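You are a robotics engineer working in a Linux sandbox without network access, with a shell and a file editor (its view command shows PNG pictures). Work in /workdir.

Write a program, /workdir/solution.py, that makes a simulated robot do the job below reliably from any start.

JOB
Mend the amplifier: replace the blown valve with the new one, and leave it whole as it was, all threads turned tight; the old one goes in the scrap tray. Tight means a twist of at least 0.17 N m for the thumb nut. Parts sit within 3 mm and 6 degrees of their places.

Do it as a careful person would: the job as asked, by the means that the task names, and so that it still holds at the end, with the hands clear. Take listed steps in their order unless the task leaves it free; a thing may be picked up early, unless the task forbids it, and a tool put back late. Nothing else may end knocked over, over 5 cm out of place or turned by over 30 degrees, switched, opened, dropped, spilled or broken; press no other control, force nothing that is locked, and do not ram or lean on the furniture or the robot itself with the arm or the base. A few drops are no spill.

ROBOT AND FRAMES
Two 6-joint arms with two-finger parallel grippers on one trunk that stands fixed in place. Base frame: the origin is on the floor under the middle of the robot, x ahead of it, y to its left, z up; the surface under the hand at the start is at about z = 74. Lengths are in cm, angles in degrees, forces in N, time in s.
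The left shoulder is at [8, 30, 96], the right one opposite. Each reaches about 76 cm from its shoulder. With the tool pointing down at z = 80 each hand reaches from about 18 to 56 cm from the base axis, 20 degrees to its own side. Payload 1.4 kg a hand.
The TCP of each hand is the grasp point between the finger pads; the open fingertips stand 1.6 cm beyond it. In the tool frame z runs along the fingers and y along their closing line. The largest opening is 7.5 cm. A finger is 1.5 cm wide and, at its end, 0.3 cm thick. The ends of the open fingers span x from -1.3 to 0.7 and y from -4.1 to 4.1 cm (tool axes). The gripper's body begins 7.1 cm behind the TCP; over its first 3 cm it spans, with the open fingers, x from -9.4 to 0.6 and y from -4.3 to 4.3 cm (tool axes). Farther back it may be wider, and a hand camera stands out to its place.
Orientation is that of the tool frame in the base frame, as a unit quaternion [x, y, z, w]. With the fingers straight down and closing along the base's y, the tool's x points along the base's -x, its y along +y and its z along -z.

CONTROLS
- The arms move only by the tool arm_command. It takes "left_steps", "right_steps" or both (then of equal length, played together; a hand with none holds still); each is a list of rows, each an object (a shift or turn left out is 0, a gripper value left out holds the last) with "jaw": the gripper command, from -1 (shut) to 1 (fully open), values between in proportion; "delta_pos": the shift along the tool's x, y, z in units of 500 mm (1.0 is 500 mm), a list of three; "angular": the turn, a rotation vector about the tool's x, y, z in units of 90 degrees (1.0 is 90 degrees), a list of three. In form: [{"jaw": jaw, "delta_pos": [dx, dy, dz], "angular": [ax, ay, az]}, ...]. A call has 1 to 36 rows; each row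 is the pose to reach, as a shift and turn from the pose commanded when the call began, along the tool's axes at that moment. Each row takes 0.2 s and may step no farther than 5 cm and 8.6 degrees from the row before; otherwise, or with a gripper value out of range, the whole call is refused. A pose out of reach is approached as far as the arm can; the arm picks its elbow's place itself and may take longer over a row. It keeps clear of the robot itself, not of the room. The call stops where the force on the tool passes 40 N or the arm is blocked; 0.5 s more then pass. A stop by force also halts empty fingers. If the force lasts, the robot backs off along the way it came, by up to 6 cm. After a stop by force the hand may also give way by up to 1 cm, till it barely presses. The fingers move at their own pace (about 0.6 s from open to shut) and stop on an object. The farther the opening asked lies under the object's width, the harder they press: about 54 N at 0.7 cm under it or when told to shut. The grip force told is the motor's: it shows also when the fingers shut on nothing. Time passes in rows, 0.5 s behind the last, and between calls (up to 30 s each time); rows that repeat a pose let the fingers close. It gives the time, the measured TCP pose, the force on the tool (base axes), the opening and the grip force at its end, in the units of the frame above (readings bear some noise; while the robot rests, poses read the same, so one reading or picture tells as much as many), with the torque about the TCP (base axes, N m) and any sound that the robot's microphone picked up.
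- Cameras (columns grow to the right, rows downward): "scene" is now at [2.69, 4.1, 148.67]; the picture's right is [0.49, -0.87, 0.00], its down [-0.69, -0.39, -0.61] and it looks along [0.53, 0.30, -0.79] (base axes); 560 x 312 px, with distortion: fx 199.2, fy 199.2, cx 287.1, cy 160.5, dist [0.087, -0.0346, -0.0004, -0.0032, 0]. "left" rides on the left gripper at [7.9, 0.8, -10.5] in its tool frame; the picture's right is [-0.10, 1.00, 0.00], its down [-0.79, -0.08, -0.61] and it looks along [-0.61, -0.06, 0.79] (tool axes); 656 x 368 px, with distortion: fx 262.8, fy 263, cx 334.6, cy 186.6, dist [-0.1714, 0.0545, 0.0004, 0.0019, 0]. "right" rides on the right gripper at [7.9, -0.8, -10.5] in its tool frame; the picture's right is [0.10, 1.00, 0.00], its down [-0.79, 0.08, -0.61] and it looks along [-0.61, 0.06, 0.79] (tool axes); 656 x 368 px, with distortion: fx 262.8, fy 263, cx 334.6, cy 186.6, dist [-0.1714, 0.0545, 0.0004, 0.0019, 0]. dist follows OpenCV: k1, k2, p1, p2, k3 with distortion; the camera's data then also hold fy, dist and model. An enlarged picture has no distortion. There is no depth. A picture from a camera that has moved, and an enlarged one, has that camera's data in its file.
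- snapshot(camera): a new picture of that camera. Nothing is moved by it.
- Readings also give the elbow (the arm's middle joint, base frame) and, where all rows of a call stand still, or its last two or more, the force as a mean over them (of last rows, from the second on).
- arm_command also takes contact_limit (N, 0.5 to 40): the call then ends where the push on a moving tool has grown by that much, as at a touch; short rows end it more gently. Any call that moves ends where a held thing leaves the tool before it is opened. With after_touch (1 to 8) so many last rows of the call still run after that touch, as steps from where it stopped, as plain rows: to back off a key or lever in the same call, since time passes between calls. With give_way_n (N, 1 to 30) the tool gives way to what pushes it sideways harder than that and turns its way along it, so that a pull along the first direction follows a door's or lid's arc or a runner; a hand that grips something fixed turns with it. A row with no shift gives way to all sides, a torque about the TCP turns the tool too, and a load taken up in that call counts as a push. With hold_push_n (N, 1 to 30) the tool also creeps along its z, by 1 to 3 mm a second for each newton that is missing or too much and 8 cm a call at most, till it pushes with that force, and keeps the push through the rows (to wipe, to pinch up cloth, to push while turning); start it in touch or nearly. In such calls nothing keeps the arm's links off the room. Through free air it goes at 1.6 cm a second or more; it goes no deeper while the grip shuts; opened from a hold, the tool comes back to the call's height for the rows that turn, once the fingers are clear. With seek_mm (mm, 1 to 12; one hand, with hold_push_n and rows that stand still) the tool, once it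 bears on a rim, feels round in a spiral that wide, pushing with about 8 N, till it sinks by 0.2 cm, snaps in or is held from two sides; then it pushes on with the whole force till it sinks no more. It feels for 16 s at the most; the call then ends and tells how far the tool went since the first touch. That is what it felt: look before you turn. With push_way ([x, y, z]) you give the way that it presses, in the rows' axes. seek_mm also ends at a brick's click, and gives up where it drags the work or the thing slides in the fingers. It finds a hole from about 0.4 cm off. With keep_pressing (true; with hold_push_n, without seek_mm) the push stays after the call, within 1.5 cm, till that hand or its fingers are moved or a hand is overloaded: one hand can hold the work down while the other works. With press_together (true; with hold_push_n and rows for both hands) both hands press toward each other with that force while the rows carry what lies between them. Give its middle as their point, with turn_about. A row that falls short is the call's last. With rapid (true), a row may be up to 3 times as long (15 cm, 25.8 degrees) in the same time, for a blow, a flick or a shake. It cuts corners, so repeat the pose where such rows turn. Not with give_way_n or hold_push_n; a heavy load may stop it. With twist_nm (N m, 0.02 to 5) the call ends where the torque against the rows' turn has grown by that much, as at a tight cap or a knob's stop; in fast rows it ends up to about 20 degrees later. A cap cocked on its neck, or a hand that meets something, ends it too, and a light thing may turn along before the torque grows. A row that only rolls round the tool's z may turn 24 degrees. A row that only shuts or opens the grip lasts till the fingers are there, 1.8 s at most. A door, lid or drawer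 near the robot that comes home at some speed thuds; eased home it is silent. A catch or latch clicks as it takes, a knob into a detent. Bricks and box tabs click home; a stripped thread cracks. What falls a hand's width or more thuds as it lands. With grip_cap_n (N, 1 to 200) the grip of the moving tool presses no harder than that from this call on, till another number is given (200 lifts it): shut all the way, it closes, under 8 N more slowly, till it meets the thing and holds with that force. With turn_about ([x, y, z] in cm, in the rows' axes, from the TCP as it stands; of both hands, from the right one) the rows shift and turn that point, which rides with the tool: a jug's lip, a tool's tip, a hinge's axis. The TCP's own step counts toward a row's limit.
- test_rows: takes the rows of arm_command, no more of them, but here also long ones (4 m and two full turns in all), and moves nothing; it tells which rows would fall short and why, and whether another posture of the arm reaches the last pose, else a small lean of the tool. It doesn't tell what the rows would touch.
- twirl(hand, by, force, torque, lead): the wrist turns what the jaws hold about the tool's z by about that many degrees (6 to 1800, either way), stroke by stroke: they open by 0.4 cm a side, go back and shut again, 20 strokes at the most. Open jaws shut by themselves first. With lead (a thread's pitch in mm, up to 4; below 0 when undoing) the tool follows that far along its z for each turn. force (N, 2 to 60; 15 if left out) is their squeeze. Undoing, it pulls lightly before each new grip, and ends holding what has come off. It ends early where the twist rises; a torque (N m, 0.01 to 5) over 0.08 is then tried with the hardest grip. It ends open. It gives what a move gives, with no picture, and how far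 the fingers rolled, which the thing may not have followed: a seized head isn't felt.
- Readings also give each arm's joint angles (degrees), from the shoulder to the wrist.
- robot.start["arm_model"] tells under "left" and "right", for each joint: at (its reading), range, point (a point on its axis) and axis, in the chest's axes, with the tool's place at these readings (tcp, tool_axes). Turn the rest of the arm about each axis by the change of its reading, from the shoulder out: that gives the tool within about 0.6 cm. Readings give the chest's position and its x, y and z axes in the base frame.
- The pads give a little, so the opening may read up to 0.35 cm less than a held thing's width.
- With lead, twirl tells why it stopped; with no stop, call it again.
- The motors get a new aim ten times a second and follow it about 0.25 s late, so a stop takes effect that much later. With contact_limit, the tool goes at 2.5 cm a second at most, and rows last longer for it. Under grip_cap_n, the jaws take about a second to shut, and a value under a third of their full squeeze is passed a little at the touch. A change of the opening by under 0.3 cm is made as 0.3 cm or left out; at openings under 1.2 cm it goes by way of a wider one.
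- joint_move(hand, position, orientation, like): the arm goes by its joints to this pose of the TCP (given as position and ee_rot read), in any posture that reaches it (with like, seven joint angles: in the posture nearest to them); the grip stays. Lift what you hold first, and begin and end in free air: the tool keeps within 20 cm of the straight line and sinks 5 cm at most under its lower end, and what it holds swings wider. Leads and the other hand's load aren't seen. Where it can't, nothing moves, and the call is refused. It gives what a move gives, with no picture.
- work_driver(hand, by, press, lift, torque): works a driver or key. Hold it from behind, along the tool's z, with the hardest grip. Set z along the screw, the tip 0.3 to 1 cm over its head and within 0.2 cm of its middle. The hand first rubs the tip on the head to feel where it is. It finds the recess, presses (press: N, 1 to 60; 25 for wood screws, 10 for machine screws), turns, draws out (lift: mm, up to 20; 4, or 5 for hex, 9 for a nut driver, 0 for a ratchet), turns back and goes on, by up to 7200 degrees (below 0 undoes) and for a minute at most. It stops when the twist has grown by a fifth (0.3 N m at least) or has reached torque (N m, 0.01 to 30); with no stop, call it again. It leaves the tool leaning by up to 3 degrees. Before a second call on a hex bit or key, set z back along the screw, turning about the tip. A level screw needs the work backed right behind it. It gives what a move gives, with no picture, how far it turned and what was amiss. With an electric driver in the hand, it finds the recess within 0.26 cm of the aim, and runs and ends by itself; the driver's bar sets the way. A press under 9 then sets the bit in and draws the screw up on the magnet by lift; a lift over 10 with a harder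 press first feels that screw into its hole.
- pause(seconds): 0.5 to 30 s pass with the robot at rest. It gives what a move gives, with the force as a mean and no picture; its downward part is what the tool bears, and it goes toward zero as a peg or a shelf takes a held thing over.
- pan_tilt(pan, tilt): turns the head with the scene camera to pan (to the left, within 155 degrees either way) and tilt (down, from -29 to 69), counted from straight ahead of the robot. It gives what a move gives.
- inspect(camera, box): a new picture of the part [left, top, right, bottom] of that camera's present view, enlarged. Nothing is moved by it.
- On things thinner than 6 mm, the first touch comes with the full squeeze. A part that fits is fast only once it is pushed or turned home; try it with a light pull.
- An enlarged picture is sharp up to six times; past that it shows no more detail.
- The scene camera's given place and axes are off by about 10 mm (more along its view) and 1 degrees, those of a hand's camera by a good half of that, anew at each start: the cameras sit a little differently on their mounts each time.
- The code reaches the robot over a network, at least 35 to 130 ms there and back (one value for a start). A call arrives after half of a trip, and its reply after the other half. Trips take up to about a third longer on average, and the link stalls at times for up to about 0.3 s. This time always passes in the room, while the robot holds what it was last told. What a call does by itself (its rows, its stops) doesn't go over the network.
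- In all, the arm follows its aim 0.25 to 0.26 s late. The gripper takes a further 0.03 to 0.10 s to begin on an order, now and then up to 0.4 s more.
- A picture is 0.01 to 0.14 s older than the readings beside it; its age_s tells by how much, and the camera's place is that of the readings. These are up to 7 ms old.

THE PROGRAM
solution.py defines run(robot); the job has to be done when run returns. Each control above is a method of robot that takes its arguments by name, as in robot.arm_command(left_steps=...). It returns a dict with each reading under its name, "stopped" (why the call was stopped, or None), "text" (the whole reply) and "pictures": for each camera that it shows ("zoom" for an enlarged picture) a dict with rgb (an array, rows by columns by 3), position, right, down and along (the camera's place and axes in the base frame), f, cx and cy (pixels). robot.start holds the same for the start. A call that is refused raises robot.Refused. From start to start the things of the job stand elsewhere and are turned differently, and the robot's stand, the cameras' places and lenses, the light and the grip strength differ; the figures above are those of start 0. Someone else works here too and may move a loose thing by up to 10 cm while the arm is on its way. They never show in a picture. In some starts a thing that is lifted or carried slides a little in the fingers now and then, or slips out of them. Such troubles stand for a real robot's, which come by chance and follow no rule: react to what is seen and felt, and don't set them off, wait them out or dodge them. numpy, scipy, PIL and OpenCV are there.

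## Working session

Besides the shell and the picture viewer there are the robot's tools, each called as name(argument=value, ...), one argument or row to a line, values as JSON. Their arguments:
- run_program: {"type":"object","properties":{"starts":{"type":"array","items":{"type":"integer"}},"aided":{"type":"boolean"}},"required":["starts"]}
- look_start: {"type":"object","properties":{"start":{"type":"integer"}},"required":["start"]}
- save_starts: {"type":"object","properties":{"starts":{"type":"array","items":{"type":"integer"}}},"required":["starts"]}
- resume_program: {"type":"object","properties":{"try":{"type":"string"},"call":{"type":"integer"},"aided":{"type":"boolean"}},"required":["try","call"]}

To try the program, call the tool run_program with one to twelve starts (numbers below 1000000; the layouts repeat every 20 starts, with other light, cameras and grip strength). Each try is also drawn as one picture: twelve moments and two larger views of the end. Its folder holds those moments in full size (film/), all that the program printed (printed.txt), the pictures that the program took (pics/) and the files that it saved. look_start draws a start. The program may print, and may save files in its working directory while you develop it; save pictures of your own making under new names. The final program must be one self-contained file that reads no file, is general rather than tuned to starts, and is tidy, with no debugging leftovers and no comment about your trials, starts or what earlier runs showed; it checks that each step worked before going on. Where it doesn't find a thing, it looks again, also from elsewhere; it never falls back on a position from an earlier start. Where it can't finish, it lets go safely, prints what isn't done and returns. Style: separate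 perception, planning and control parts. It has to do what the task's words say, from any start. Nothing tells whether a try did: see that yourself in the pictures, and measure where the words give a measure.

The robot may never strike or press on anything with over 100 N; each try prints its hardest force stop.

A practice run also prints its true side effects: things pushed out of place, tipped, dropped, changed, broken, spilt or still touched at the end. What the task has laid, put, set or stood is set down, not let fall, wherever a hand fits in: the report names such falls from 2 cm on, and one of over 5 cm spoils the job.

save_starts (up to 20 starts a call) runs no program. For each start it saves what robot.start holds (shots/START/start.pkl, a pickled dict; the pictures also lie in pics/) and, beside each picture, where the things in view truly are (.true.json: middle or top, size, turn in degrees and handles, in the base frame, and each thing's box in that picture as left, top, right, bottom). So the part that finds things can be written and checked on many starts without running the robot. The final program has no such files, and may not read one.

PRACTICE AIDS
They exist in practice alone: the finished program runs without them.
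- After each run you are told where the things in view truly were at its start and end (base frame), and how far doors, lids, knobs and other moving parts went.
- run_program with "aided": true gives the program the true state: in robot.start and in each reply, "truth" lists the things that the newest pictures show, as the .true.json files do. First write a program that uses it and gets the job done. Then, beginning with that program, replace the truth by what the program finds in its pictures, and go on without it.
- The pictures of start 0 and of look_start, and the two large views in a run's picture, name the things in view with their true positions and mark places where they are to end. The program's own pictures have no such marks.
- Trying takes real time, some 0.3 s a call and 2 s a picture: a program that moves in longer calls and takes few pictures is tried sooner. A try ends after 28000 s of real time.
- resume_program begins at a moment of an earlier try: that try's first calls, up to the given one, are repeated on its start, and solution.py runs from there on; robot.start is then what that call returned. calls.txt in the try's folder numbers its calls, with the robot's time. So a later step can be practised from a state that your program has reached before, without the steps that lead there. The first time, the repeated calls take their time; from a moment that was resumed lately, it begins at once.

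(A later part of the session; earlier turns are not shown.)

```bash
cd /workdir/dev; cat p8_skills.py
```

```text
# =============================================================================
# Control: moving about and looking
# =============================================================================

def required(plan, purpose):
    if plan is None:
        raise Trouble(f"found no way to {purpose}")
    return plan


class Lookout:
    """Moves the arms through free air and keeps the world up to date from pictures."""

    def __init__(self, rig):
        self.rig, self.arms, self.calibration = rig, rig.arms, rig.calibration
        self.world = World(rig.calibration, rig.arms)
        self.planner = Planner(self.world)

    def travel(self, arm, goal, opening=None, room=2.4):
        path = self.planner.route(arm, goal, max(arm.opening, opening or 0), room)
        arm.droop = np.zeros(6)
        arm.follow(required(path, f"move the {arm.hand} hand there"), step=4.8, opening=opening)

    def rest(self, arm, room=3.5):
        if gap(arm.pose, self.planner.rest_pose(arm.hand))[0] > 4:
            self.travel(arm, self.planner.rest_pose(arm.hand), room=room)

    def rest_arms(self):
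        for arm in self.arms.values():
            self.rest(arm)

    def engage(self, hand):
        """A hand's arm, with the other arm out of its way."""
        self.rest(self.arms[other_hand(hand)])
        return self.arms[hand]

    def picture_of(self, camera, thing, pose=None, margin=8):
        corners = corners_of(self.world.shape(thing))
        return self.rig.picture(camera, apply(thing.pose if pose is None else pose, corners), margin)

    def measure_mount(self, arm):
        """Find where a hand's camera sits from how it sees the fingers at different openings."""
        fit, good = None, 0
        for opening in (7.5, 3.0, 5.0, 4.0):
            if abs(arm.opening - opening) > 0.3:
                arm.play([arm.aim] * 2, opening)
            view = self.rig.picture(arm.hand, apply(arm.pose, [(1, -6, -4), (1, 6, -4), (0, 0, 3)]))
            latest = self.world.fit_fingers(view, fit)
            if latest.support > 0.6:
                fit, good = latest, good + 1
            if good == 2:
                break
        if fit:
            self.calibration.mount[arm.hand] = inverse(fit.pose) @ CAMERA_MOUNT[arm.hand]

    def calibrate(self, arm):
        """Learn an arm's errors by looking at the amplifier from several sides."""
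        target, good = apply(self.world.chassis.pose, (0, 2, 11)), 0
        for tool in self.planner.viewpoints(arm.hand, target, (24, 30, 37, 45), 6, 6):
            self.travel(arm, tool, Arm.OPEN, room=5.5)
            good += self.sight_amplifier(arm.hand)
            if good == 3:
                return
        if not good:
            raise Trouble(f"the {arm.hand} hand's camera does not find the amplifier")

    def sight_amplifier(self, camera):
        return self.world.observe_amplifier(self.picture_of(camera, self.world.chassis)) is not None

    def need_amplifier(self, arm):
        if not self.sight_amplifier(arm.hand):
            raise Trouble("the amplifier is not where it was")

    def sight(self, thing, *cameras):
        """Correct the place of a thing on the table, or look for it if someone has moved it."""
        likely = None
        for camera in cameras:
            fit = self.world.fit_resting(self.picture_of(camera, thing, margin=25), thing, thing.pose, 0.6, 4)
            if fit.amount > 25 and fit.support > thing.sure:
                thing.put(fit.pose)
                return
            if fit.amount > 25 and fit.support > 0.52 and np.linalg.norm(thing.middle(fit.pose) - thing.middle()) < 1.2:
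                likely = fit
        thing.lose()
        self.find_in(self.rig.picture(cameras[0]), thing)
        if likely and not thing.known:
            thing.put(likely.pose)
        if not thing.known:
            raise Trouble(f"the {thing.name} is not where it was")

    def sight_load(self, arm, thing):
        """Correct where a thing sits in the hand."""
        view = self.picture_of(arm.hand, thing, margin=25)
        fit = self.world.fit_gripped(view, thing, 0.25, 2.5)
        if fit.support < 0.75:
            wide = self.world.fit_gripped(view, thing, 0.8, 12)
            fit = wide if wide.support > fit.support + 0.1 else fit
        if fit.support > 0.5:
            thing.put(fit.pose, arm)

    def outlooks(self):
        """Views of the table: from the head, then from the hands."""
        yield self.rig.overview(0.0)
        self.rest_arms()
        for pan in (25.0, -25.0):
            yield self.rig.overview(pan)
        for y, x in zip(*combinations((0, 25, -25), (40, 65))) if self.world.chassis.known else ():
            arm = self.arms["left" if y > 0 else "right"]
            if self.world.load(arm) is None:
                for tool in self.planner.viewpoints(arm.hand, np.array([x, y, TABLE]), (38, 45), 5, 1):
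                    self.travel(self.engage(arm.hand), tool, Arm.OPEN, room=4)
                    yield self.rig.picture(arm.hand)

    def find_near(self, camera, thing, guess):
        """Find out whether, and how, a thing lies near a pose."""
        view, amplifier = self.picture_of(camera, thing, guess, margin=14), thing is self.world.chassis
        pose = self.world.recognise(view, thing, guess[:3, 3] if amplifier else thing.middle(guess), 2.5)
        thing.known = False
        if pose is not None and amplifier:
            self.calibration.place_amplifier(pose)
            thing.known = self.world.observe_amplifier(view) is not None
        elif pose is not None:
            thing.put(pose)
            if len(thing.slopes) > 1 and np.linalg.norm(thing.middle() - view.pose[:3, 3]) > 36:
                self.look_closely(thing)

    def look_closely(self, thing):
        """Check with a hand's camera on a small thing that was made out from afar."""
        target = thing.middle()
        for hand in sorted(HANDS, key=lambda side: np.linalg.norm(target - arm_base(side))):
            for tool in self.planner.viewpoints(hand, target, (20, 25, 31), 3, 2):
                self.travel(self.engage(hand), tool, Arm.OPEN)
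                self.find_near(hand, thing, thing.pose)
                if thing.known:
                    return
        thing.lose()

    def find_in(self, view, thing):
        """Look at the likeliest places in a view for a lost thing."""
        for guess in self.world.guesses(view, thing):
            self.find_near(view.camera, thing, guess)
            if thing.known:
                return

    def survey(self, needed, optional=()):
        """Find the things that are lost, and map the table."""
        for number, view in enumerate(self.outlooks()):
            if number == 0 and self.world.chassis.known:
                self.world.chassis.known = self.sight_amplifier("scene")
            for thing in [*needed, *optional] if number == 0 else needed:
                if not thing.known:
                    self.find_in(self.rig.place_view(view), thing)
            if all(thing.known for thing in needed):
                self.rest_arms()
                self.world.map_table(self.rig.overview(0.0))
                return
        raise Trouble("cannot find the " + " and the ".join(thing.name for thing in needed if not thing.known))


# =============================================================================
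# Control: handling the parts
# =============================================================================

class Fitting:
    """A gripped part on its way down to its seat. `aside` and heights count from that seat."""

    def __init__(self, arm, chassis, part, pose):
        self.arm, self.chassis, self.part, self.handling = arm, chassis, part, HANDLING[part.name]
        self.seat = inverse(chassis.pose) @ pose
        self.aside, self.guided = np.zeros(2), False

    def tool(self, height, offset=(0, 0), spin=0.0):
        return (self.chassis.pose @ shift(*(self.aside + offset), height) @ self.seat @ turn_z(spin)
                @ inverse(self.part.offset))

    def place(self):
        x, y, height = (inverse(self.chassis.pose) @ self.part.pose)[:3, 3] - self.seat[:3, 3]
        return np.array([x, y]), height

    def line_up(self, height):
        self.arm.move(self.tool(height), step=0.6)
        self.arm.settle(self.tool(height), self.part.offset[:3, 3], 0.4 * self.handling.capture, 0.6, tries=4)

    def wiggle(self, height, size):
        """Slide the part to and fro across its place while it bears down lightly."""
        angles = np.radians(144 * np.arange(10))
        tools = [self.tool(height, size * np.array([np.cos(a), np.sin(a)]), 3 * size * (n % 3 - 1))
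                 for n, a in enumerate(angles)] + [self.tool(height)]
        self.arm.play([self.arm.aim_for(tool) for tool in tools for _ in range(2)])

    def lower(self, goal, enough):
        """Go down in short steps toward a height, till the part is below `enough`."""
        search, misses, height = HoleSearch(self.aside, self.handling.capture), 0, self.place()[1]
        while True:
            aim = max(height - 1.4, goal)
            self.arm.move(self.tool(aim), step=0.35 if misses or aim < 1.5 else 0.7, rest=1)
            at, reached = self.place()
            if reached > aim + 0.6 and enough < reached < self.handling.slides and misses % 2 == 0:
                self.wiggle(reached - 0.7, min(0.7, 0.3 + 0.1 * misses))
                (at, sunk), self.guided = self.place(), True
                if sunk < reached - 0.35:
                    self.aside, height = at, sunk
                    continue
            if reached < enough and aim < goal + 0.6:
                break
            if reached <= aim + 0.6:
                height = aim
                continue
            misses += 1
            if misses > 14:
                raise Trouble(f"the {self.part.name} does not go on")
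            search.missed(self.aside, at)
            self.aside, height = search.best(), reached + 0.4
            self.line_up(height)
        if misses:
            self.aside, self.guided = at, True


class Hands(Lookout):
    """Grasps, carries, sets down and mates parts."""

    def pinch(self, arm, thing, tool, opening):
        """Close a hand on a thing at a tool pose. Returns False if that has to be planned anew."""
        handling, planned, grasp = HANDLING[thing.name], tool, inverse(thing.pose) @ tool
        self.travel(self.engage(arm.hand), backed_off(tool, HOVER), opening)
        for _ in range(2):
            before, hover = tool, arm.pose
            if self.world.fitted(thing):
                self.need_amplifier(arm)
            else:
                self.sight(thing, arm.hand)
            tool = thing.pose @ grasp
            if ((np.array(gap(planned, tool)) > (1.6, 7)).any() or gap(hover, arm.pose)[0] > 2
                    or self.calibration.margin(arm.hand, tool) < 1.5):
                return False
            if gap(before, tool)[0] < 0.5:
                break
            arm.move(backed_off(tool, HOVER - 1), step=1)
        arm.move(backed_off(tool, 2.5), step=1.2)
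        arm.settle(backed_off(tool, 2.5), PINCH, 0.2, 1.5, tries=2)
        arm.move(tool, step=0.8)
        if gap(arm.pose, tool)[0] > 0.9:
            raise Trouble(f"something keeps the fingers from the {thing.name}")
        arm.settle(tool, PINCH, 0.1, 1.0, tries=3)
        arm.close(handling.force)
        return True

    def grasp(self, thing, hold, pose):
        """Take hold of a thing, at a pose that differs from its own by a spin at most."""
        arm, handling = self.arms[hold.hand], HANDLING[thing.name]
        tool = pose @ handling.grasps[hold.grasp]
        thing.put(pose, thing.carrier)
        if not self.pinch(arm, thing, tool, self.planner.opening(arm.hand, thing, tool)):
            return False
        if not arm.grips(handling.width):
            raise Trouble(f"the fingers missed the {thing.name}")
        thing.grasp = hold.grasp
        return True

    def rescue(self, thing):
        """Take a thing just as it lies, or as it sits in the hand, and leave it handier."""
        rescue, pose = required(self.planner.rescue(thing), f"get at the {thing.name}")
        arm = self.arms[rescue.hand]
        if thing.carrier is None:
            if not self.pinch(arm, thing, rescue.tool, rescue.opening):
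                return
            if not arm.grips(HANDLING[thing.name].width + 0.3, 0.8):
                raise Trouble(f"the fingers missed the {thing.name}")
            thing.put(arm.pose @ inverse(rescue.grasp), arm)
            thing.grasp, thing.bias, arm.droop = None, np.eye(4), np.zeros(6)
            arm.move(raised(arm.pose, HOVER), step=0.6)
        self.travel(arm, raised(pose @ inverse(thing.offset), HOVER))
        self.sight_load(arm, thing)
        self.set_down(arm, thing, raised(pose, TABLE + 0.3 - thing.bottom(pose)))
        self.find_near(arm.hand, thing, thing.pose)
        if not thing.known:
            raise Trouble(f"the {thing.name} has rolled away")

    def learn_bias(self, arm, part):
        """A gripped part on its seat is at a known place, which shows how its fit errs."""
        part.bias = np.eye(4)
        if self.sight_amplifier(arm.hand):
            fit = self.world.fit_gripped(self.picture_of(arm.hand, part, margin=25), part, 0.25, 2.5)
            if fit.support > 0.6 and np.linalg.norm(part.middle(fit.pose) - part.middle()) < 0.6:
                part.bias = inverse(arm.pose) @ fit.pose @ inverse(part.pose) @ arm.pose

    def take_over(self, arm, thing, pose=None):
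        """Note that a thing now rides with a hand, whose pads have centred and squared it."""
        grasp = shift(-PINCH) @ inverse(HANDLING[thing.name].grasps[thing.grasp])
        slip = shift(-PINCH) @ inverse(arm.pose) @ (thing.pose if pose is None else pose) @ inverse(grasp)
        x, _, z, _, swing, _ = to_twist(slip)
        thing.put(arm.pose @ shift(PINCH) @ from_twist([x, 0, z, 0, swing, 0]) @ grasp, arm)

    def lift(self, arm, thing):
        """Take a gripped thing straight up off the table or the amplifier."""
        handling, tool = HANDLING[thing.name], arm.pose
        height = handling.lift if self.world.fitted(thing) else HOVER
        arm.droop = np.zeros(6)
        if self.world.fitted(thing) and handling.snaps:
            for rise in (1.2, 2.0, 2.8, 3.6):
                arm.move(raised(tool, rise), step=0.4, rest=1)
                if arm.pose[2, 3] > tool[2, 3] + 0.4 + 0.3 * rise:
                    break
            else:
                arm.relax()
                raise Trouble(f"the {thing.name} does not come out")
        self.take_over(arm, thing, arm.pose @ inverse(tool) @ thing.pose)
        arm.move(raised(tool, max(2.0, arm.pose[2, 3] - tool[2, 3])), step=0.6)
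        arm.move(raised(tool, height), step=1.2)
        arm.settle(raised(tool, height), PINCH, 0.8, 5, tries=1)
        if not arm.grips(handling.width) or arm.pose[2, 3] < tool[2, 3] + height - 1.5:
            raise Trouble(f"the {thing.name} did not come along")
< truncated lines 315-384 >
...elf.travel(arm, fitting.tool(handling.lift))
        self.need_amplifier(arm)
        self.sight_load(arm, part)
        arm.move(fitting.tool(handling.lift), step=1)
        for catch, following in zip((None, *handling.catches), (*handling.catches, None)):
            if following is None:
                fitting.lower(bottom - 0.6, (bottom + catch) / 2)
                break
            fitting.lower(following + 0.4, following + 1.0)
            if not fitting.guided and (catch is None or catch - following > 5):
                self.sight_amplifier(arm.hand)
            fitting.line_up(following + 0.4)
        if handling.slides:
            fitting.wiggle(bottom - 0.6, 0.3)
        arm.relax()
        part.put(self.world.chassis.pose @ shift(0, 0, bottom) @ fitting.seat, self.world.chassis)

    def press_home(self, arm, part):
        """Push a gripped part down till it snaps in, or at least withstands a light pull."""
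        tool, foot, self.rig.sounds = arm.pose, part.pose[:3, 3], ""
        arm.close(40)
        for force in (12, 21, 27, 32, 36):
            arm.push(tool, foot, force)
            if "snap" in self.rig.sounds:
                break
        arm.push(tool, foot, 0)
        if "snap" not in self.rig.sounds:
            tool = arm.pose
            arm.push(tool, foot, -5)
            risen = arm.pose[2, 3] - tool[2, 3]
            arm.push(tool, foot, 3)
            if risen > 0.3:
                raise Trouble(f"the {part.name} did not snap in")

    def check_seated(self, arm, part):
        """See that a part sits on its seat."""
        self.need_amplifier(arm)
        fit = self.world.fit_seated(self.picture_of(arm.hand, part, margin=20), part)
        off = np.linalg.norm(part.middle(fit.pose) - part.middle(self.world.chassis.pose @ part.seat))
        if fit.support < 0.5 or off > 0.6:
            part.lose()
            raise Trouble(f"the {part.name} does not sit right")


# =============================================================================
# Control: turning a thumb nut
# =============================================================================

class Wrench:
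    """A hand at a thumb nut. Spins count counter-clockwise, in the nut's seat frame."""

    PITCH, FREE = 0.1, 0.6
    FIRM, TIGHT = 200, 0.3

    def __init__(self, arm, chassis, nut, grasp, low, high):
        self.arm, self.chassis, self.nut = arm, chassis, nut
        self.handling = HANDLING[nut.name]
        self.grasp, self.low, self.high = self.handling.grasps[grasp], low, high
        self.middle = self.spin = (low + high) / 2
        self.height = 0.0

    def nut_pose(self, spin=None):
        return self.chassis.pose @ self.nut.seat @ shift(0, 0, self.height) @ turn_z(self.spin if spin is None else spin)

    def tool(self):
        return self.nut_pose() @ self.grasp

    def advance(self, spin, threaded):
        self.height = np.clip(self.height + threaded * self.PITCH * (spin - self.spin) / 360, 0, self.FREE)
        self.spin = spin

    def sweep(self, end, threaded, pull=0.0, step=24):
        """Motor poses for a turn to a spin, following the thread or not."""
        aims, count = [], max(1, int(np.ceil(abs(end - self.spin) / step)))
        for spin in np.linspace(self.spin, end, count + 1)[1:]:
            self.advance(spin, threaded)
            aims.append(self.arm.aim_for(raised(self.tool(), pull)))
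        return aims

    def wind_back(self, spin):
        """Open the fingers and turn them to a spin."""
        self.arm.open(self.handling.opening - 0.1)
        self.arm.droop /= 2
        self.arm.play(self.sweep(spin, False), rapid=True)
        self.arm.settle(self.tool(), PINCH, 0.15, 3.0, tries=1)
        self.arm.settle(self.tool(), PINCH, 0.4, 5.0, tries=3)

    def stroke(self, end, force, pull=0.0, step=24, **options):
        """Grip the nut and turn it toward a spin. Returns the number of turns, and whether it got there."""
        arm, start = self.arm, self.spin
        aims = [arm.aim] * 2 + self.sweep(end, True, pull, step)
        free = arm.play(aims, 0, rapid=True, grip_cap_n=force, **options)
        if not free:
            x_axis = (inverse(self.nut_pose((start + end) / 2)) @ arm.pose @ inverse(self.grasp))[:3, 0]
            self.advance((start + end) / 2 + bearing(x_axis), True)
        self.nut.put(self.nut_pose(), self.chassis)
        if not arm.grips(self.handling.width):
            raise Trouble("the fingers lost the thumb nut")
        return abs(self.spin - start) / 360, free

    def comes_off(self):
        """Pull lightly, and take the nut away if it follows."""
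        self.arm.move(raised(self.tool(), 2.0), step=0.5, rest=1)
        if self.arm.pose[2, 3] < self.tool()[2, 3] + 0.9:
            self.arm.move(raised(self.tool(), 0.2), step=0.5)
            return False
        self.arm.play(self.sweep(self.middle, False, pull=2.2), rapid=True)
        self.arm.move(raised(self.tool(), HOVER), step=1.2)
        self.nut.put(self.arm.pose @ inverse(self.grasp), self.arm)
        return True

    def is_tight(self):
        """Whether a short, slow turn from a fresh and firm grip meets the twist of a tight nut."""
        self.wind_back(min(self.middle + 36, self.high))
        self.arm.play(self.sweep(self.spin - 6, False))
        self.arm.close(self.FIRM)
        return not self.stroke(max(self.spin - 60, self.low), self.FIRM, step=6, twist_nm=self.TIGHT)[1]


# =============================================================================
# The job
# =============================================================================

class Repair(Hands):
    """The steps of the job. Each goes on from whatever state its thing is in."""

    ATTEMPTS = 5

    def __init__(self, rig):
        super().__init__(rig)
        self.holds = {}

    def steps(self):
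        world = self.world
        steps = [("finding the parts", self.prepare, None)]
        steps += [(f"taking off the {part.name}", self.take_off, part) for part in world.covers]
        steps += [("scrapping the blown valve", self.scrap, world.old_valve)]
        steps += [(f"fitting the {part.name}", self.fit_part, part) for part in (world.new_valve, *world.covers[:1:-1])]
        steps += [("tightening a thumb nut", self.fit_nut, nut) for nut in world.nuts[::-1]]
        return steps + [("checking the amplifier", self.finish, None)]

    def wake(self):
        """Raise the hands from wherever they start, and move them out of the head's view."""
        for arm in self.arms.values():
            rises = np.arange(0, 12.1, 2)
            arm.move(raised(arm.pose, rises[self.calibration.margin(arm.hand, raised(arm.pose, rises)) > 0].max(initial=0)))
            self.measure_mount(arm)
            self.rest(arm)

    def prepare(self, _):
        world = self.world
        self.wake()
        self.survey([world.chassis])
        for arm in self.arms.values():
            self.calibrate(self.engage(arm.hand))
        self.rest_arms()
        self.survey([world.chassis, world.tray, world.new_valve], [world.stand])
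        self.planner.allot_spots()

    def wrench_for(self, nut, hold=None):
        hold, low, high = required(self.planner.strokes(nut, hold), "turn the thumb nut")
        wrench = Wrench(self.arms[hold.hand], self.world.chassis, nut, hold.grasp, low, high)
        if self.world.fitted(nut):
            wrench.height = nut.offset[2, 3] - nut.seat[2, 3]
            if not any(self.grasp(nut, hold, wrench.nut_pose()) for _ in range(2)):
                raise Trouble("the amplifier has moved")
        return wrench

    def unscrew(self, nut):
        wrench = self.wrench_for(nut)
        arm, turns = wrench.arm, wrench.height / wrench.PITCH
        if turns == 0:
            self.learn_bias(arm, nut)
        for count in itertools.count():
            if count:
                wrench.wind_back(wrench.low)
            if count % 5 == 1:
                self.sight_amplifier(arm.hand)
            last = turns + (wrench.high - wrench.spin) / 360 > 5.7
            turns += wrench.stroke(wrench.high, wrench.FIRM if count < 2 else 30, pull=0.7 * last)[0]
            if last and wrench.comes_off():
                return
            if turns > 12:
                raise Trouble("the thumb nut does not come off")

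    def take_off(self, part):
        if part.carrier is None:
            return
        if part in self.world.nuts and self.world.fitted(part):
            self.unscrew(part)
        if part not in self.planner.spots or self.planner.transfer(part, self.planner.spot(part)) is None:
            self.planner.allot_spots()
        arm, pose = self.bring(part, lambda: required(self.planner.spot(part), f"put the {part.name} aside"))
        self.holds[part] = Hold(arm.hand, part.grasp)
        self.travel(arm, raised(pose @ inverse(part.offset), HOVER))
        self.sight_load(arm, part)
        self.set_down(arm, part, pose)
        part.put(level(part.pose))
        self.sight(part, arm.hand)

    def scrap(self, valve):
        tray = self.world.tray
        for _ in range(3):
            arm, pose = self.bring(valve, self.planner.in_tray)
            in_tray, before = inverse(tray.pose) @ pose, tray.pose
            self.travel(arm, raised(pose @ inverse(valve.offset), HOVER))
            self.sight_load(arm, valve)
            self.sight(tray, arm.hand, "scene")
            if (np.array(gap(before, tray.pose)) < (1.5, 8)).all():
                break
        else:
            raise Trouble("the scrap tray does not stay in its place")
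        self.set_down(arm, valve, tray.pose @ in_tray)
        self.rest(arm)
        if not self.world.tray_is_filled(self.picture_of("scene", tray)):
            valve.lose()
            raise Trouble("the blown valve is not in the tray")
        self.world.things.remove(valve)

    def fit_part(self, part):
        handling, arm = HANDLING[part.name], None
        if not self.world.fitted(part):
            place = self.planner.socket if part is self.world.new_valve else lambda: self.planner.seat(part)
            arm, pose = self.bring(part, place, self.holds.get(part))
            self.mate(arm, part, pose)
            if handling.snaps and angle_between(arm.pose[:3, 2], -UP) > 33:
                self.release(arm, part, self.world.chassis)
                arm = None
        if handling.snaps:
            while arm is None:
                hold, pose = required(self.planner.pressing(part), f"press the {part.name} home")
                arm = self.arms[hold.hand] if self.grasp(part, hold, pose) else None
            self.press_home(arm, part)
        if arm:
            self.release(arm, part, self.world.chassis)
            self.check_seated(arm, part)

    def screw_down(self, wrench):
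        """Turn a nut till it is tight. Returns False if it jams early or never gets there."""
        left = wrench.height / wrench.PITCH - wrench.stroke(wrench.low, 15, pull=-0.25, twist_nm=0.3)[0]
        for count in range(70):
            wrench.wind_back(wrench.high)
            if count % 5 == 0:
                self.sight_amplifier(wrench.arm.hand)
            turns, free = wrench.stroke(wrench.low, 30, pull=-0.25, twist_nm=0.15)
            left -= turns
            if not free and all(wrench.is_tight() for _ in range(3)):
                return left < 2
            if left < -5:
                break
        return False

    def fit_nut(self, nut):
        if self.world.fitted(nut):
            wrench = self.wrench_for(nut)
        else:
            arm, _ = self.bring(nut, lambda: self.planner.seat(nut), self.holds.get(nut))
            wrench = self.wrench_for(nut, Hold(arm.hand, nut.grasp))
            self.mate(arm, nut, wrench.nut_pose(), wrench.FREE)
            wrench.height = wrench.FREE
        tight = self.screw_down(wrench)
        self.release(wrench.arm, nut, self.world.chassis)
        if not tight:
            self.unscrew(nut)
            raise Trouble("the thumb nut did not run down its thread")
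        nut.offset = nut.seat

    def finish(self, _):
        self.rest_arms()
        self.rig.overview(0.0)
        if not self.sight_amplifier("scene"):
            raise Trouble("the amplifier does not look as it did")

    def back_off(self):
        """Note what has slipped, open the hands that carry nothing, and get them into free air."""
        for arm in self.arms.values():
            thing = self.world.load(arm)
            if thing and not arm.grips(HANDLING[thing.name].width, 1.1):
                thing.lose()
            if self.world.load(arm) is None and arm.reading("gripper_force") > 4:
                arm.relax()
                arm.open(min(Arm.OPEN, max(arm.opening + 1.3, 3.5)))
        for arm in sorted(self.arms.values(), key=lambda one: self.world.load(one) is not None):
            arm.move(self.planner.way_out(arm), step=1.0)
            if self.world.load(arm) is None:
                self.rest(arm)

    def recover(self, thing):
        """After a trouble, look at everything afresh."""
        self.back_off()
        world = self.world
        if thing and not thing.known and thing.seat is not None and world.chassis.known:
            self.rig.overview(0.0)
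            seat = world.chassis.pose @ thing.seat
            if np.linalg.norm((thing.pose - seat)[:2, 3]) < 2:
                if world.fit_seated(self.picture_of("scene", thing, seat), thing).support > 0.7:
                    thing.put(seat, world.chassis)
        lost = [one for one in world.things if not one.known and one.carrier is None and one is not world.stand]
        self.survey([world.chassis, *lost])
        self.planner.spots.clear()

    def give_up(self):
        """Put down what is in the hands, if there is a way, and move them clear."""
        for action in (self.back_off, self.put_down, self.back_off):
            try:
                action()
            except Trouble as trouble:
                print(f"While letting go: {trouble}.")

    def put_down(self):
        for arm in self.arms.values():
            thing = self.world.load(arm)
            if thing in self.world.covers:
                self.take_off(thing)
            elif thing:
                self.scrap(thing)

    def run(self):
        """Returns the steps that are not done."""
        steps = self.steps()
        for number, (label, step, thing) in enumerate(steps):
            for attempt in range(self.ATTEMPTS):
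                try:
                    if attempt:
                        self.recover(thing)
                    step(thing)
                    break
                except Trouble as trouble:
                    print(f"While {label}: {trouble}.")
            else:
                self.give_up()
                return [label for label, _, _ in steps[number:]]
        return []


def run(robot):
    undone = Repair(Rig(robot)).run()
    print("Not done: " + "; ".join(undone) + "." if undone else "The amplifier is mended.")
```

```bash
cd /workdir/dev; cat nut2.py nutset.py x_drop.py rp.py st3.py pl1.py pl3.py
```

```text
exec(open('/workdir/dev/nutset.py').read().split("if __name__")[0])
def main(runs):
  D=collect(runs); bad=0
  for r,n,t,d in D:
    J,w=at(r,n); W=J.world; nut=W.nuts[0]; c=np.array(t['centre'])
    px=w.project(c)[0]
    if not w.contains(px,10): continue
    nut.lose(); fits=[]; f0=W.fit_resting
    def fr(*a): f=f0(*a); fits.append(f); return f
    W.fit_resting=fr
    p=W.recognise(w,nut,c,2.5)
    b=max(fits,key=lambda f:f.support) if fits else None
    rough=face_roughness(w,apply(b.pose,(0,0,NUT_HEIGHT if b.pose[2,2]>0 else COLLAR))) if b and abs(b.pose[2,2])>.9 else 0
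    got=None if p is None else round(angle_between(p[:3,2],UP))
    print(r[9:],n,'true',t['tilt'],t['yaw'] if t['tilt']==90 else '','got',got,'' if got!=90 else round(bearing(p[:3,2])),'rough %.3f'%rough,['%d:%.2f'%(angle_between(f.pose[:3,2],UP).round(),f.support) for f in fits],'' if got is not None and abs(got-t['tilt'])<5 else '<<<<<')
main(sys.argv[1:])
exec(open('/workdir/dev/rp.py').read())
import glob
def collect(runs):
    out=[]
    for run in runs:
        L,V,S=log(run); last=None
        for v in V:
            # last known truth of a nut on the table
            for n,k,r in L[max(0,v['n']-1):v['n']]:
                ts=[t for t in r.get('truth') or [] if t['name']=='thumb nut' and t['centre'][2]<75.6]
            if not ts or v['camera']=='scene': continue
            t=ts[0]; c=np.array(t['centre']); d=np.linalg.norm(c-v['pose'][:3,3])
            if d<36 and v['f']>600: out.append((run,v['n'],t,d))
    return out
if __name__=='__main__':
    D=collect(['025_start2','025_start8','025_start12']); ims=[]
    print(len(D),[(r[-2:],n,t['tilt'],round(d)) for r,n,t,d in D])
    for r,n,t,d in D:
        J,w=at(r,n); 
        m=np.abs(warmth(w.blurred(2))-0.6)<0.25; lab,c=ndimage.label(m)
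        if not c: continue
        k=np.argmax(np.bincount(lab.ravel())[1:])+1; cy,cx=ndimage.center_of_mass(lab==k); h=2.1*w.f/d
        im=cv2.getRectSubPix(w.rgb.astype(np.uint8),(int(2*h),int(2*h)),(cx,cy)); im=cv2.resize((255*(im/255)**0.7).astype(np.uint8)[...,::-1],(170,170),interpolation=cv2.INTER_AREA); cv2.putText(im,'%s %d t%d'%(r[9:],n,t['tilt']),(2,12),0,0.42,(255,0,0),1); ims.append(im)
    sheet(ims[:40],8)
def _exp(self, nut):
    self.unscrew(nut); rng = np.random.default_rng(int(self.world.chassis.pose[0, 3] * 10))
    for k in range(5):
        arm = nut.carrier; self.planner.allot_spots(); pose = self.planner.spots[self.world.cage]
        tool = raised(pose @ inverse(nut.offset), 0); 
        cands = [raised(pose, (6, 9, 12, 7, 10)[k]) @ turn_z(a) @ turn_y(b) @ inverse(nut.offset) for a in range(0, 360, 15) for b in ((35, -35, 30, -30) if k % 2 == 0 else (15, -15))]
        cands = [c for c in cands if self.calibration.margin(arm.hand, c) > 8 and Space(self.world, arm.hand).room(c[None], 5)[0] > 1.5]
        self.travel(arm, cands[rng.integers(len(cands))]); arm.open(5); note('== DROP', k)
        self.rig.call('pause', seconds=2)
        for attempt in range(3):
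            try:
                self.recover(nut); note('found', versus(nut)); self.bring(nut, lambda: self.planner.seat(nut)); self.sight_load(nut.carrier, nut); break
            except Trouble: pass
        else: raise Enough()
Repair.take_off = _exp
"""replay helper: J=at(run,n) -> Repair object in the state of picture n (table from step states); view(n)"""
import sys,pickle,glob,os,time
sys.path.insert(0,'/workdir/dev'); import mk
exec(mk.source()); exec(open('/workdir/dev/dbg.py').read())
_h=open('/workdir/dev/hooks.py').read(); exec('def everything'+_h.split('def everything')[1].split('RESUME, LAST')[0])
class Fake:
    class Refused(Exception): pass
    def __init__(s,r): s.start=dict(r,pictures={})
_cache={}
def log(run):
    if run not in _cache: _cache[run]=pickle.load(open(sorted(glob.glob('/workdir/runs/%s*/log.pkl'%run))[-1],'rb'))
    return _cache[run]
def at(run,n):
    L,V,S=log(run); v=[x for x in V if x['n']<=n][-1]; J=Repair(Rig(Fake(v['readings'])))
    st=[s for s in S.values() if s[1]<=n and 'heights' in s[2]['table']]; d=dict(v['state']); d['table']=max(st,key=lambda s:s[1])[2]['table'] if st else None
    set_state(J,d)
    w=View(dict(rgb=cv2.imdecode(v['jpg'],1),f=v['f'],cx=v['centre'][0]+.5,cy=v['centre'][1]+.5,position=[0,0,0],along=[0,0,1],right=[1,0,0]),v['pose']); w.reported=v['reported']; w.camera=v['camera']; w.joints=v['joints']; w.n=v['n']; w.truth=v['truth']
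    return J,w
def shown(J,w,things=None,**k):
    W=J.world; things=W.present() if things is None else things
    return overlay(w,[(t.pose,t.solids) for t in things],W.own_bodies(w)+[(t.pose,t.solids) for t in W.present() if t not in things],text=str(w.n),**k)
exec(open('st1.py').read().split("\nif __name__")[0])
S=pickle.load(open('survey.pkl','rb')); VAL=valve_solids('black'); LY=turn_z(np.arange(0,360,15))@shift(0,0,1.5)@turn_y(92)@shift(0,0,-4)
def bodies(s):
    d=things(s); B=[(S[s]['amp'],FULL),(T(d['scrap tray']),TRAY),(S[s]['valve'],VAL)]
    if 'valve stand' in d: B.append((T(d['valve stand']),STAND))
    return B
def tmap(s,hand=False):
    L,V=survey(s); M=TableMap(); w=mkview(V[2]); w.pose=S[s]['C']@w.pose; M.update(w,table_colour_in(w,table_grid((50,0),26,1).reshape(-1,3)),bodies(s),[(np.eye(4),TRUNK)]); return M,w
def draw(M,w,t):
    im=(255*(w.colours(w.project(M.points)[0])/255)**.7)[...,::-1]
    im[M.bare]=im[M.bare]*.7+[0,70,0]; h=M.heights>0; im[h]=im[h]*.4+np.outer(np.clip(.3+M.heights[h]/30,0,1),[0,0,150])
    return label(np.ascontiguousarray(cv2.resize(im[::-1,::-1].clip(0,255).astype(np.uint8),None,fx=1.5,fy=1.5,interpolation=0)),t)
if __name__=='__main__':
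  ims=[]
  for s in range(21,41):
    t=time.time(); M,w=tmap(s); ims.append(draw(M,w,s))
  print(time.time()-t); sheet(ims,4)
exec(open('st3.py').read().split("\nif __name__")[0])
for f in ('p4_calib','p6_world','p7_plan'): exec(open(f+'.py').read())
class FakeArm:
    def __init__(s,h): s.hand=h; s.pose=Planner.rest_pose(h); s.opening=7.5
    true_joints=property(lambda s: solve_arm(s.hand,s.pose)[0])
def make(s):
    c=Calibration(); W=World(c,{h:FakeArm(h) for h in HANDS}); B=bodies(s); W.table,w=tmap(s)
    c.place_amplifier(B[0][0]); W.chassis.known=True; W.tray.put(B[1][0]); P=B[2][0]
    W.new_valve.put(shift(*apply(P,(0,0,4))[:2],75.5)@turn_z(bearing(P[:3,2]))@turn_y(92)@shift(0,0,-4))
    if len(B)>3: W.stand.put(B[3][0])
    return W,Planner(W),w
def vg(h):
    G=VALVE_HANDLING.grasps[h.grasp]; return '%s(%.1f,%d)'%(h.hand[0],apply(G,PINCH)[2],round(np.degrees(np.arctan2(G[0,2],-G[2,2]))))
def show(p): return 'NONE' if p is None else '>'.join(map(vg,p.holds))+' %.1f'%p.cost
if __name__=='__main__':
  keep=None; ims=[]
  for s in range(21,41):
    W,P,w=make(s); t=time.time()
    if keep: P.__dict__.update(keep)
    else: P.passing; keep=dict(hand_overs=P.hand_overs,passing=P.passing); print('tables %.1f'%(time.time()-t))
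    t=time.time(); o=P.transfer(W.old_valve,P.in_tray(),W.covers); n=P.transfer(W.new_valve,P.socket(),W.covers+[W.old_valve]); t1=time.time()
    st=[P.strokes(x) for x in W.nuts]; t2=time.time(); P.allot_spots()
    print(s,'old',show(o),'| new',show(n),'|',[x and (x[0].hand[0],10+5*x[0].grasp,int(x[2]-x[1])) for x in st],len(P.spots),'%.1f %.1f %.1f'%(t1-t,t2-t1,time.time()-t2))
    im=draw(W.table,w,s)
    for part,pose in P.spots.items():
        q=apply(pose,corners_of(part.bulk)); q=np.c_[(80-q[:,1])*3,(105-q[:,0])*3].astype(np.int32); cv2.fillConvexPoly(im,cv2.convexHull(q),{'guard cage':(0,0,0),'valve shield':(255,0,255),'keeper bar':(255,255,255),'thumb nut':(0,255,255)}[part.name])
    ims.append(im[60:290,60:420].copy()); label(ims[-1],s)
  sheet(ims,4)
exec(open("pl1.py").read().rsplit("if __name__",1)[0])
def main():
  np.set_printoptions(precision=1,suppress=True,linewidth=170)
  for s in (40,25,31,38,21):
    W,P,w=make(s); V=W.new_valve; t=time.time()
    P.allot_spots(); t1=time.time()
    for p,pose in P.spots.items(): p.put(pose)
    W.things.remove(W.old_valve)
    r=P.rescue(V)
    print('layout',s%20,len(P.spots),'spots %.1f rescue %.1f'%(t1-t,time.time()-t1))
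    if r:
        R,end=r; sp=Space(W,R.hand,[V]); print('  ',R.hand,'cost %.1f open %.1f'%(R.cost,R.opening),'pinch',apply(R.grasp,PINCH),'tilt %.0f slant %.0f'%(angle_between(R.tool[:3,2],-UP),np.degrees(np.arcsin(R.tool[2,1]))),'margin',sp.margin(R.tool,HOVER).round(1),'room',sp.room_to_work(R.tool[None],R.opening,HOVER),'end',V.middle(end),'tilt %.0f'%angle_between((end@R.grasp)[:3,2],-UP),'slope %.0f'%angle_between(end[:3,2],UP))
        V.put(shift(*V.middle(end)[:2],75.5)@turn_z(bearing(end[:3,2]))@turn_y(92)@shift(0,0,-4)); print('   then',show(P.transfer(V,P.socket())))
main()
```

```bash
cd /workdir/dev; sed -n 312,386p p8_skills.py; cat p5_control.py
```

```text
        arm.settle(raised(tool, height), PINCH, 0.8, 5, tries=1)
        if not arm.grips(handling.width) or arm.pose[2, 3] < tool[2, 3] + height - 1.5:
            raise Trouble(f"the {thing.name} did not come along")

    def hand_over(self, valve, giving, taking):
        giver, taker = self.arms[giving.hand], self.arms[taking.hand]
        grasp, back = VALVE_HANDLING.grasps[taking.grasp], shift(0, 0, -HandOvers.BACK)
        self.sight_load(giver, valve)
        pose, spin = required(self.planner.hand_over(valve, giving, taking), f"pass the {valve.name} across")
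        self.travel(giver, pose @ inverse(valve.offset))
        self.travel(taker, valve.pose @ spin @ grasp @ back, VALVE_HANDLING.opening + 0.4)
        view = self.picture_of(taker.hand, valve, margin=30)
        doubt = self.calibration.camera_doubt(view) + spread(shift(valve.middle()), 0.35, 2)
        fit = fit_body([view], valve.pose, valve.solids, doubt, self.world.surroundings(view, valve), spacing=5)
        pose = (fit.pose if fit.support > 0.6 else valve.pose) @ spin
        taker.move(pose @ grasp @ shift(0, 0, -3), step=1.2)
        taker.settle(pose @ grasp @ shift(0, 0, -3), PINCH, 0.15, 1.5, tries=2)
        taker.move(pose @ grasp, step=0.8)
        taker.settle(pose @ grasp, PINCH, 0.12, 1.5, tries=2)
        taker.close(VALVE_HANDLING.force)
        if not taker.grips(VALVE_HANDLING.width):
            raise Trouble(f"the {taker.hand} hand missed the {valve.name}")
        valve.grasp, valve.bias = taking.grasp, np.eye(4)
        self.take_over(taker, valve, pose)
        giver.open(VALVE_HANDLING.opening)
        giver.move(giver.pose @ back, step=1.2)
        if not taker.grips(VALVE_HANDLING.width):
            raise Trouble(f"the {valve.name} slipped")

    def bring(self, thing, place, liked=None):
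        """Get a thing into a hand that can put it at a place. Returns that arm and the pose."""
        for _ in range(12):
            usual = thing.carrier not in self.arms.values() or thing.grasp is not None
            plan = self.planner.transfer(thing, place(), liked=liked) if usual else None
            if plan is None and not self.world.fitted(thing):
                self.rescue(thing)
                continue
            arm = self.arms[required(plan, f"move the {thing.name}").holds[0].hand]
            if thing.carrier is arm and len(plan.holds) == 1:
                return self.engage(arm.hand), plan.end
            if thing.carrier is arm:
                self.hand_over(thing, *plan.holds[:2])
            elif self.grasp(thing, plan.holds[0], plan.start):
                if self.world.fitted(thing):
                    self.learn_bias(arm, thing)
                self.lift(arm, thing)
        raise Trouble(f"cannot get the {thing.name} in hand")

    def release(self, arm, thing, carrier=None):
        """Let go of a thing where it stands and raise the hand clear of it."""
        arm.relax()
        thing.put(thing.pose, carrier)
        arm.open(HANDLING[thing.name].opening)
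        arm.move(backed_off(arm.pose, HOVER), step=1.2)

    def set_down(self, arm, thing, pose):
        """Lower a thing from just above its place till it is borne, and let go."""
        tool = pose @ inverse(thing.offset)
        arm.move(raised(tool, 1.2), step=1.2)
        lag = arm.pose[2, 3] - tool[2, 3] - 1.2
        if lag > 0.9:
            raise Trouble(f"something lies where the {thing.name} was to go")
        for depth in (0.55, 1.1, 1.7, 2.3):
            arm.move(raised(tool, -depth - lag), step=0.4, rest=1)
            if arm.pose[2, 3] - tool[2, 3] + depth > 0.35:
                self.release(arm, thing)
                return
        raise Trouble(f"nothing bears the {thing.name}")

    def mate(self, arm, part, pose, bottom=0.0):
        """Feel a part down onto its seat, or to `bottom` above it. The hand keeps its grip."""
        handling, fitting = HANDLING[part.name], Fitting(arm, self.world.chassis, part, pose)
        self.travel(arm, fitting.tool(handling.lift))
        self.need_amplifier(arm)
        self.sight_load(arm, part)


# =============================================================================
# Control: the robot's calls, and moves to true poses
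# =============================================================================

class Trouble(Exception):
    """A step did not work."""


class Rig:
    """The robot, its latest readings and its cameras."""

    def __init__(self, robot):
        self.robot, self.readings = robot, dict(robot.start)
        self.lenses, self.sounds = dict(robot.start["pictures"]), ""
        self.calibration = Calibration()
        self.arms = {hand: Arm(self, hand) for hand in HANDS}

    def call(self, name, **arguments):
        before = {hand: arm.joints for hand, arm in self.arms.items()}
        try:
            reply = getattr(self.robot, name)(**arguments)
        except self.robot.Refused as refusal:
            raise Trouble(f"the robot refused {name}: {refusal}") from refusal
        self.readings.update(reply)
        self.sounds += str(reply.get("heard") or "")
        for hand, arm in self.arms.items():
            if np.abs(arm.joints - before[hand]).max() > 0.15:
                self.calibration.arm_moved(hand, arm.joints - before[hand])
        return reply

    def place_view(self, view):
        view.pose = self.calibration.true_camera(view.camera, view.reported, view.joints)
        return view

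    def camera(self, camera):
        if camera == "scene":
            return self.calibration.true_camera(camera, camera_pose(self.lenses[camera]), None)
        return self.arms[camera].pose @ self.calibration.mount[camera]

    def picture(self, camera, points=None, margin=8):
        """A view of the whole field, or enlarged to some base-frame points."""
        lens = self.lenses[camera]
        size = np.array(lens["rgb"].shape[1::-1], float)
        low, high = np.zeros(2), size
        if points is not None:
            local = apply(inverse(self.camera(camera)), points)
            flat = np.clip(local[:, :2] / np.maximum(local[:, 2:], 1), -1.5, 1.5)
            k1, k2 = lens.get("dist", (0, 0))[:2]
            square = (flat ** 2).sum(1, keepdims=True)
            pixels = lens["f"] * flat * (1 + k1 * square + k2 * square ** 2) + [lens["cx"], lens["cy"]]
            low, high = np.clip(pixels.min(0) - margin, 0, size), np.clip(pixels.max(0) + margin, 0, size)
            half = size * np.clip(((high - low) / size).max(), 1 / 6, 1) / 2
            middle = np.clip((low + high) / 2, half, size - half)
            low, high = middle - half, middle + half
        picture = self.call("inspect", camera=camera, box=[int(v) for v in np.rint(np.r_[low, high])])["pictures"]["zoom"]
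        view = View(picture)
        view.camera, view.joints = camera, self.arms[camera].joints if camera in HANDS else None
        return self.place_view(view)

    def overview(self, pan):
        """Turn the head and take a picture of its whole field."""
        self.call("pan_tilt", pan=pan, tilt=57.0)
        self.lenses["scene"] = self.call("snapshot", camera="scene")["pictures"]["scene"]
        return self.picture("scene")


class Arm:
    """One arm. Poses given to it are true ones; `aim` is what its motors were last told."""

    OPEN = 7.5
    STIFFNESS = np.array([80, 80, 80, 10, 10, 10])  # N m per radian

    def __init__(self, rig, hand):
        self.rig, self.hand = rig, hand
        self.aim = self.read
        self.droop = np.zeros(6)

    def reading(self, name):
        return np.array(self.rig.readings[f"{self.hand}_{name}"], float)

    @property
    def read(self):
        return shift(self.reading("position")) @ turn(Rotation.from_quat(self.reading("ee_rot")).as_rotvec())

    @property
    def joints(self):
        q, side = self.reading("joint angles"), SIDE[self.hand]
        return np.array([-side * q[0], q[1], q[3], q[4], side * (q[5] - 90), -side * q[6]])

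    @property
    def true_joints(self):
        return self.joints + self.rig.calibration.joint_errors(self.hand)

    @property
    def pose(self):
        return self.rig.calibration.true_tool(self.hand, self.read, self.joints)

    @property
    def opening(self):
        return float(self.reading("width"))

    def aim_for(self, pose):
        return self.aim_at(self.rig.calibration.joints_for(self.hand, pose) + self.droop)

    def aim_at(self, joints):
        return arm_frames(self.hand, np.clip(joints, JOINT_RANGE[:, 0] + 0.5, JOINT_RANGE[:, 1] - 0.5))[-1]

    def play(self, aims, opening=None, **options):
        """Send motor poses as rows. Returns False if a limit on the twist ended them."""
        for first in range(0, len(aims), 36):
            rows = []
            for aim in aims[first:first + 36]:
                twist = to_twist(inverse(self.aim) @ aim)
                rows.append({"delta_pos": (twist[:3] / 50).tolist(), "angular": (twist[3:] * 2 / np.pi).tolist()})
                if opening is not None:
                    rows[-1]["jaw"] = float(np.clip(2 * opening / self.OPEN - 1, -1, 1))
            reply = self.rig.call("arm_command", **{self.hand + "_steps": rows}, **options)
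            self.aim = self.read if reply["stopped"] or "out of reach" in reply["text"] else aim
            if "torque grew" in str(reply["stopped"]):
                return False
            if reply["stopped"]:
                raise Trouble(f"the {self.hand} arm was stopped ({reply['stopped']})")
        return True

    def follow(self, poses, step=3.5, opening=None, rest=0, **options):
        """Go through true poses on straight lines, at most `step` cm a row."""
        aims, last = [], self.aim
        for pose in poses:
            goal = self.aim_for(pose)
            twist = to_twist(inverse(last) @ goal)
            distance, angle = gap(last, goal)
            count = max(1, int(np.ceil(max(distance / step, angle / 8.2))))
            aims += [last @ from_twist(twist * (i + 1) / count) for i in range(count)]
            last = goal
        self.play(aims + aims[-1:] * rest, opening, **options)

    def move(self, pose, **options):
        self.follow([pose], **options)

    def settle(self, pose, point=(0, 0, 0), distance=0.07, angle=0.5, tries=5):
        """Nudge the joints against their friction till a point of the tool is where `pose` has it."""
        for _ in range(tries):
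            now = self.pose
            if np.linalg.norm(apply(now, point) - apply(pose, point)) < distance and gap(now, pose)[1] < angle:
                return
            calibration = self.rig.calibration
            missing = calibration.joints_for(self.hand, pose) - calibration.joints_for(self.hand, now)
            told = solve_arm(self.hand, self.aim)[0] + 0.9 * missing
            self.droop = np.clip(told - calibration.joints_for(self.hand, pose), -1.5, 1.5)
            self.play([self.aim_at(told)])

    def relax(self):
        """Stop pressing on whatever the hand touches."""
        self.droop = np.zeros(6)
        self.move(self.pose, step=0.5)

    def push(self, pose, point, force):
        """Press down with a force at a base-frame point, without letting the tool leave `pose`."""
        joints = self.rig.calibration.joints_for(self.hand, pose)
        torques = joint_twists(self.hand, joints).T @ np.r_[-force * UP, np.cross(point, -force * UP)] / 100
        told = np.linspace(solve_arm(self.hand, self.aim)[0], joints + np.degrees(torques / self.STIFFNESS), 5)
        self.play([self.aim_at(joints) for joints in told[[1, 2, 3, 4, 4, 4]]])

    def close(self, force):
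        self.play([self.aim], 0, grip_cap_n=force)

    def open(self, opening):
        """Open the fingers, and wait till they have let go."""
        for _ in range(3):
            self.play([self.aim], opening)
            if self.opening > opening - 0.45:
                return
        raise Trouble(f"the {self.hand} hand does not open")

    def grips(self, width, slack=0.5):
        return abs(self.opening - width) < slack and self.reading("gripper_force") > 4
```

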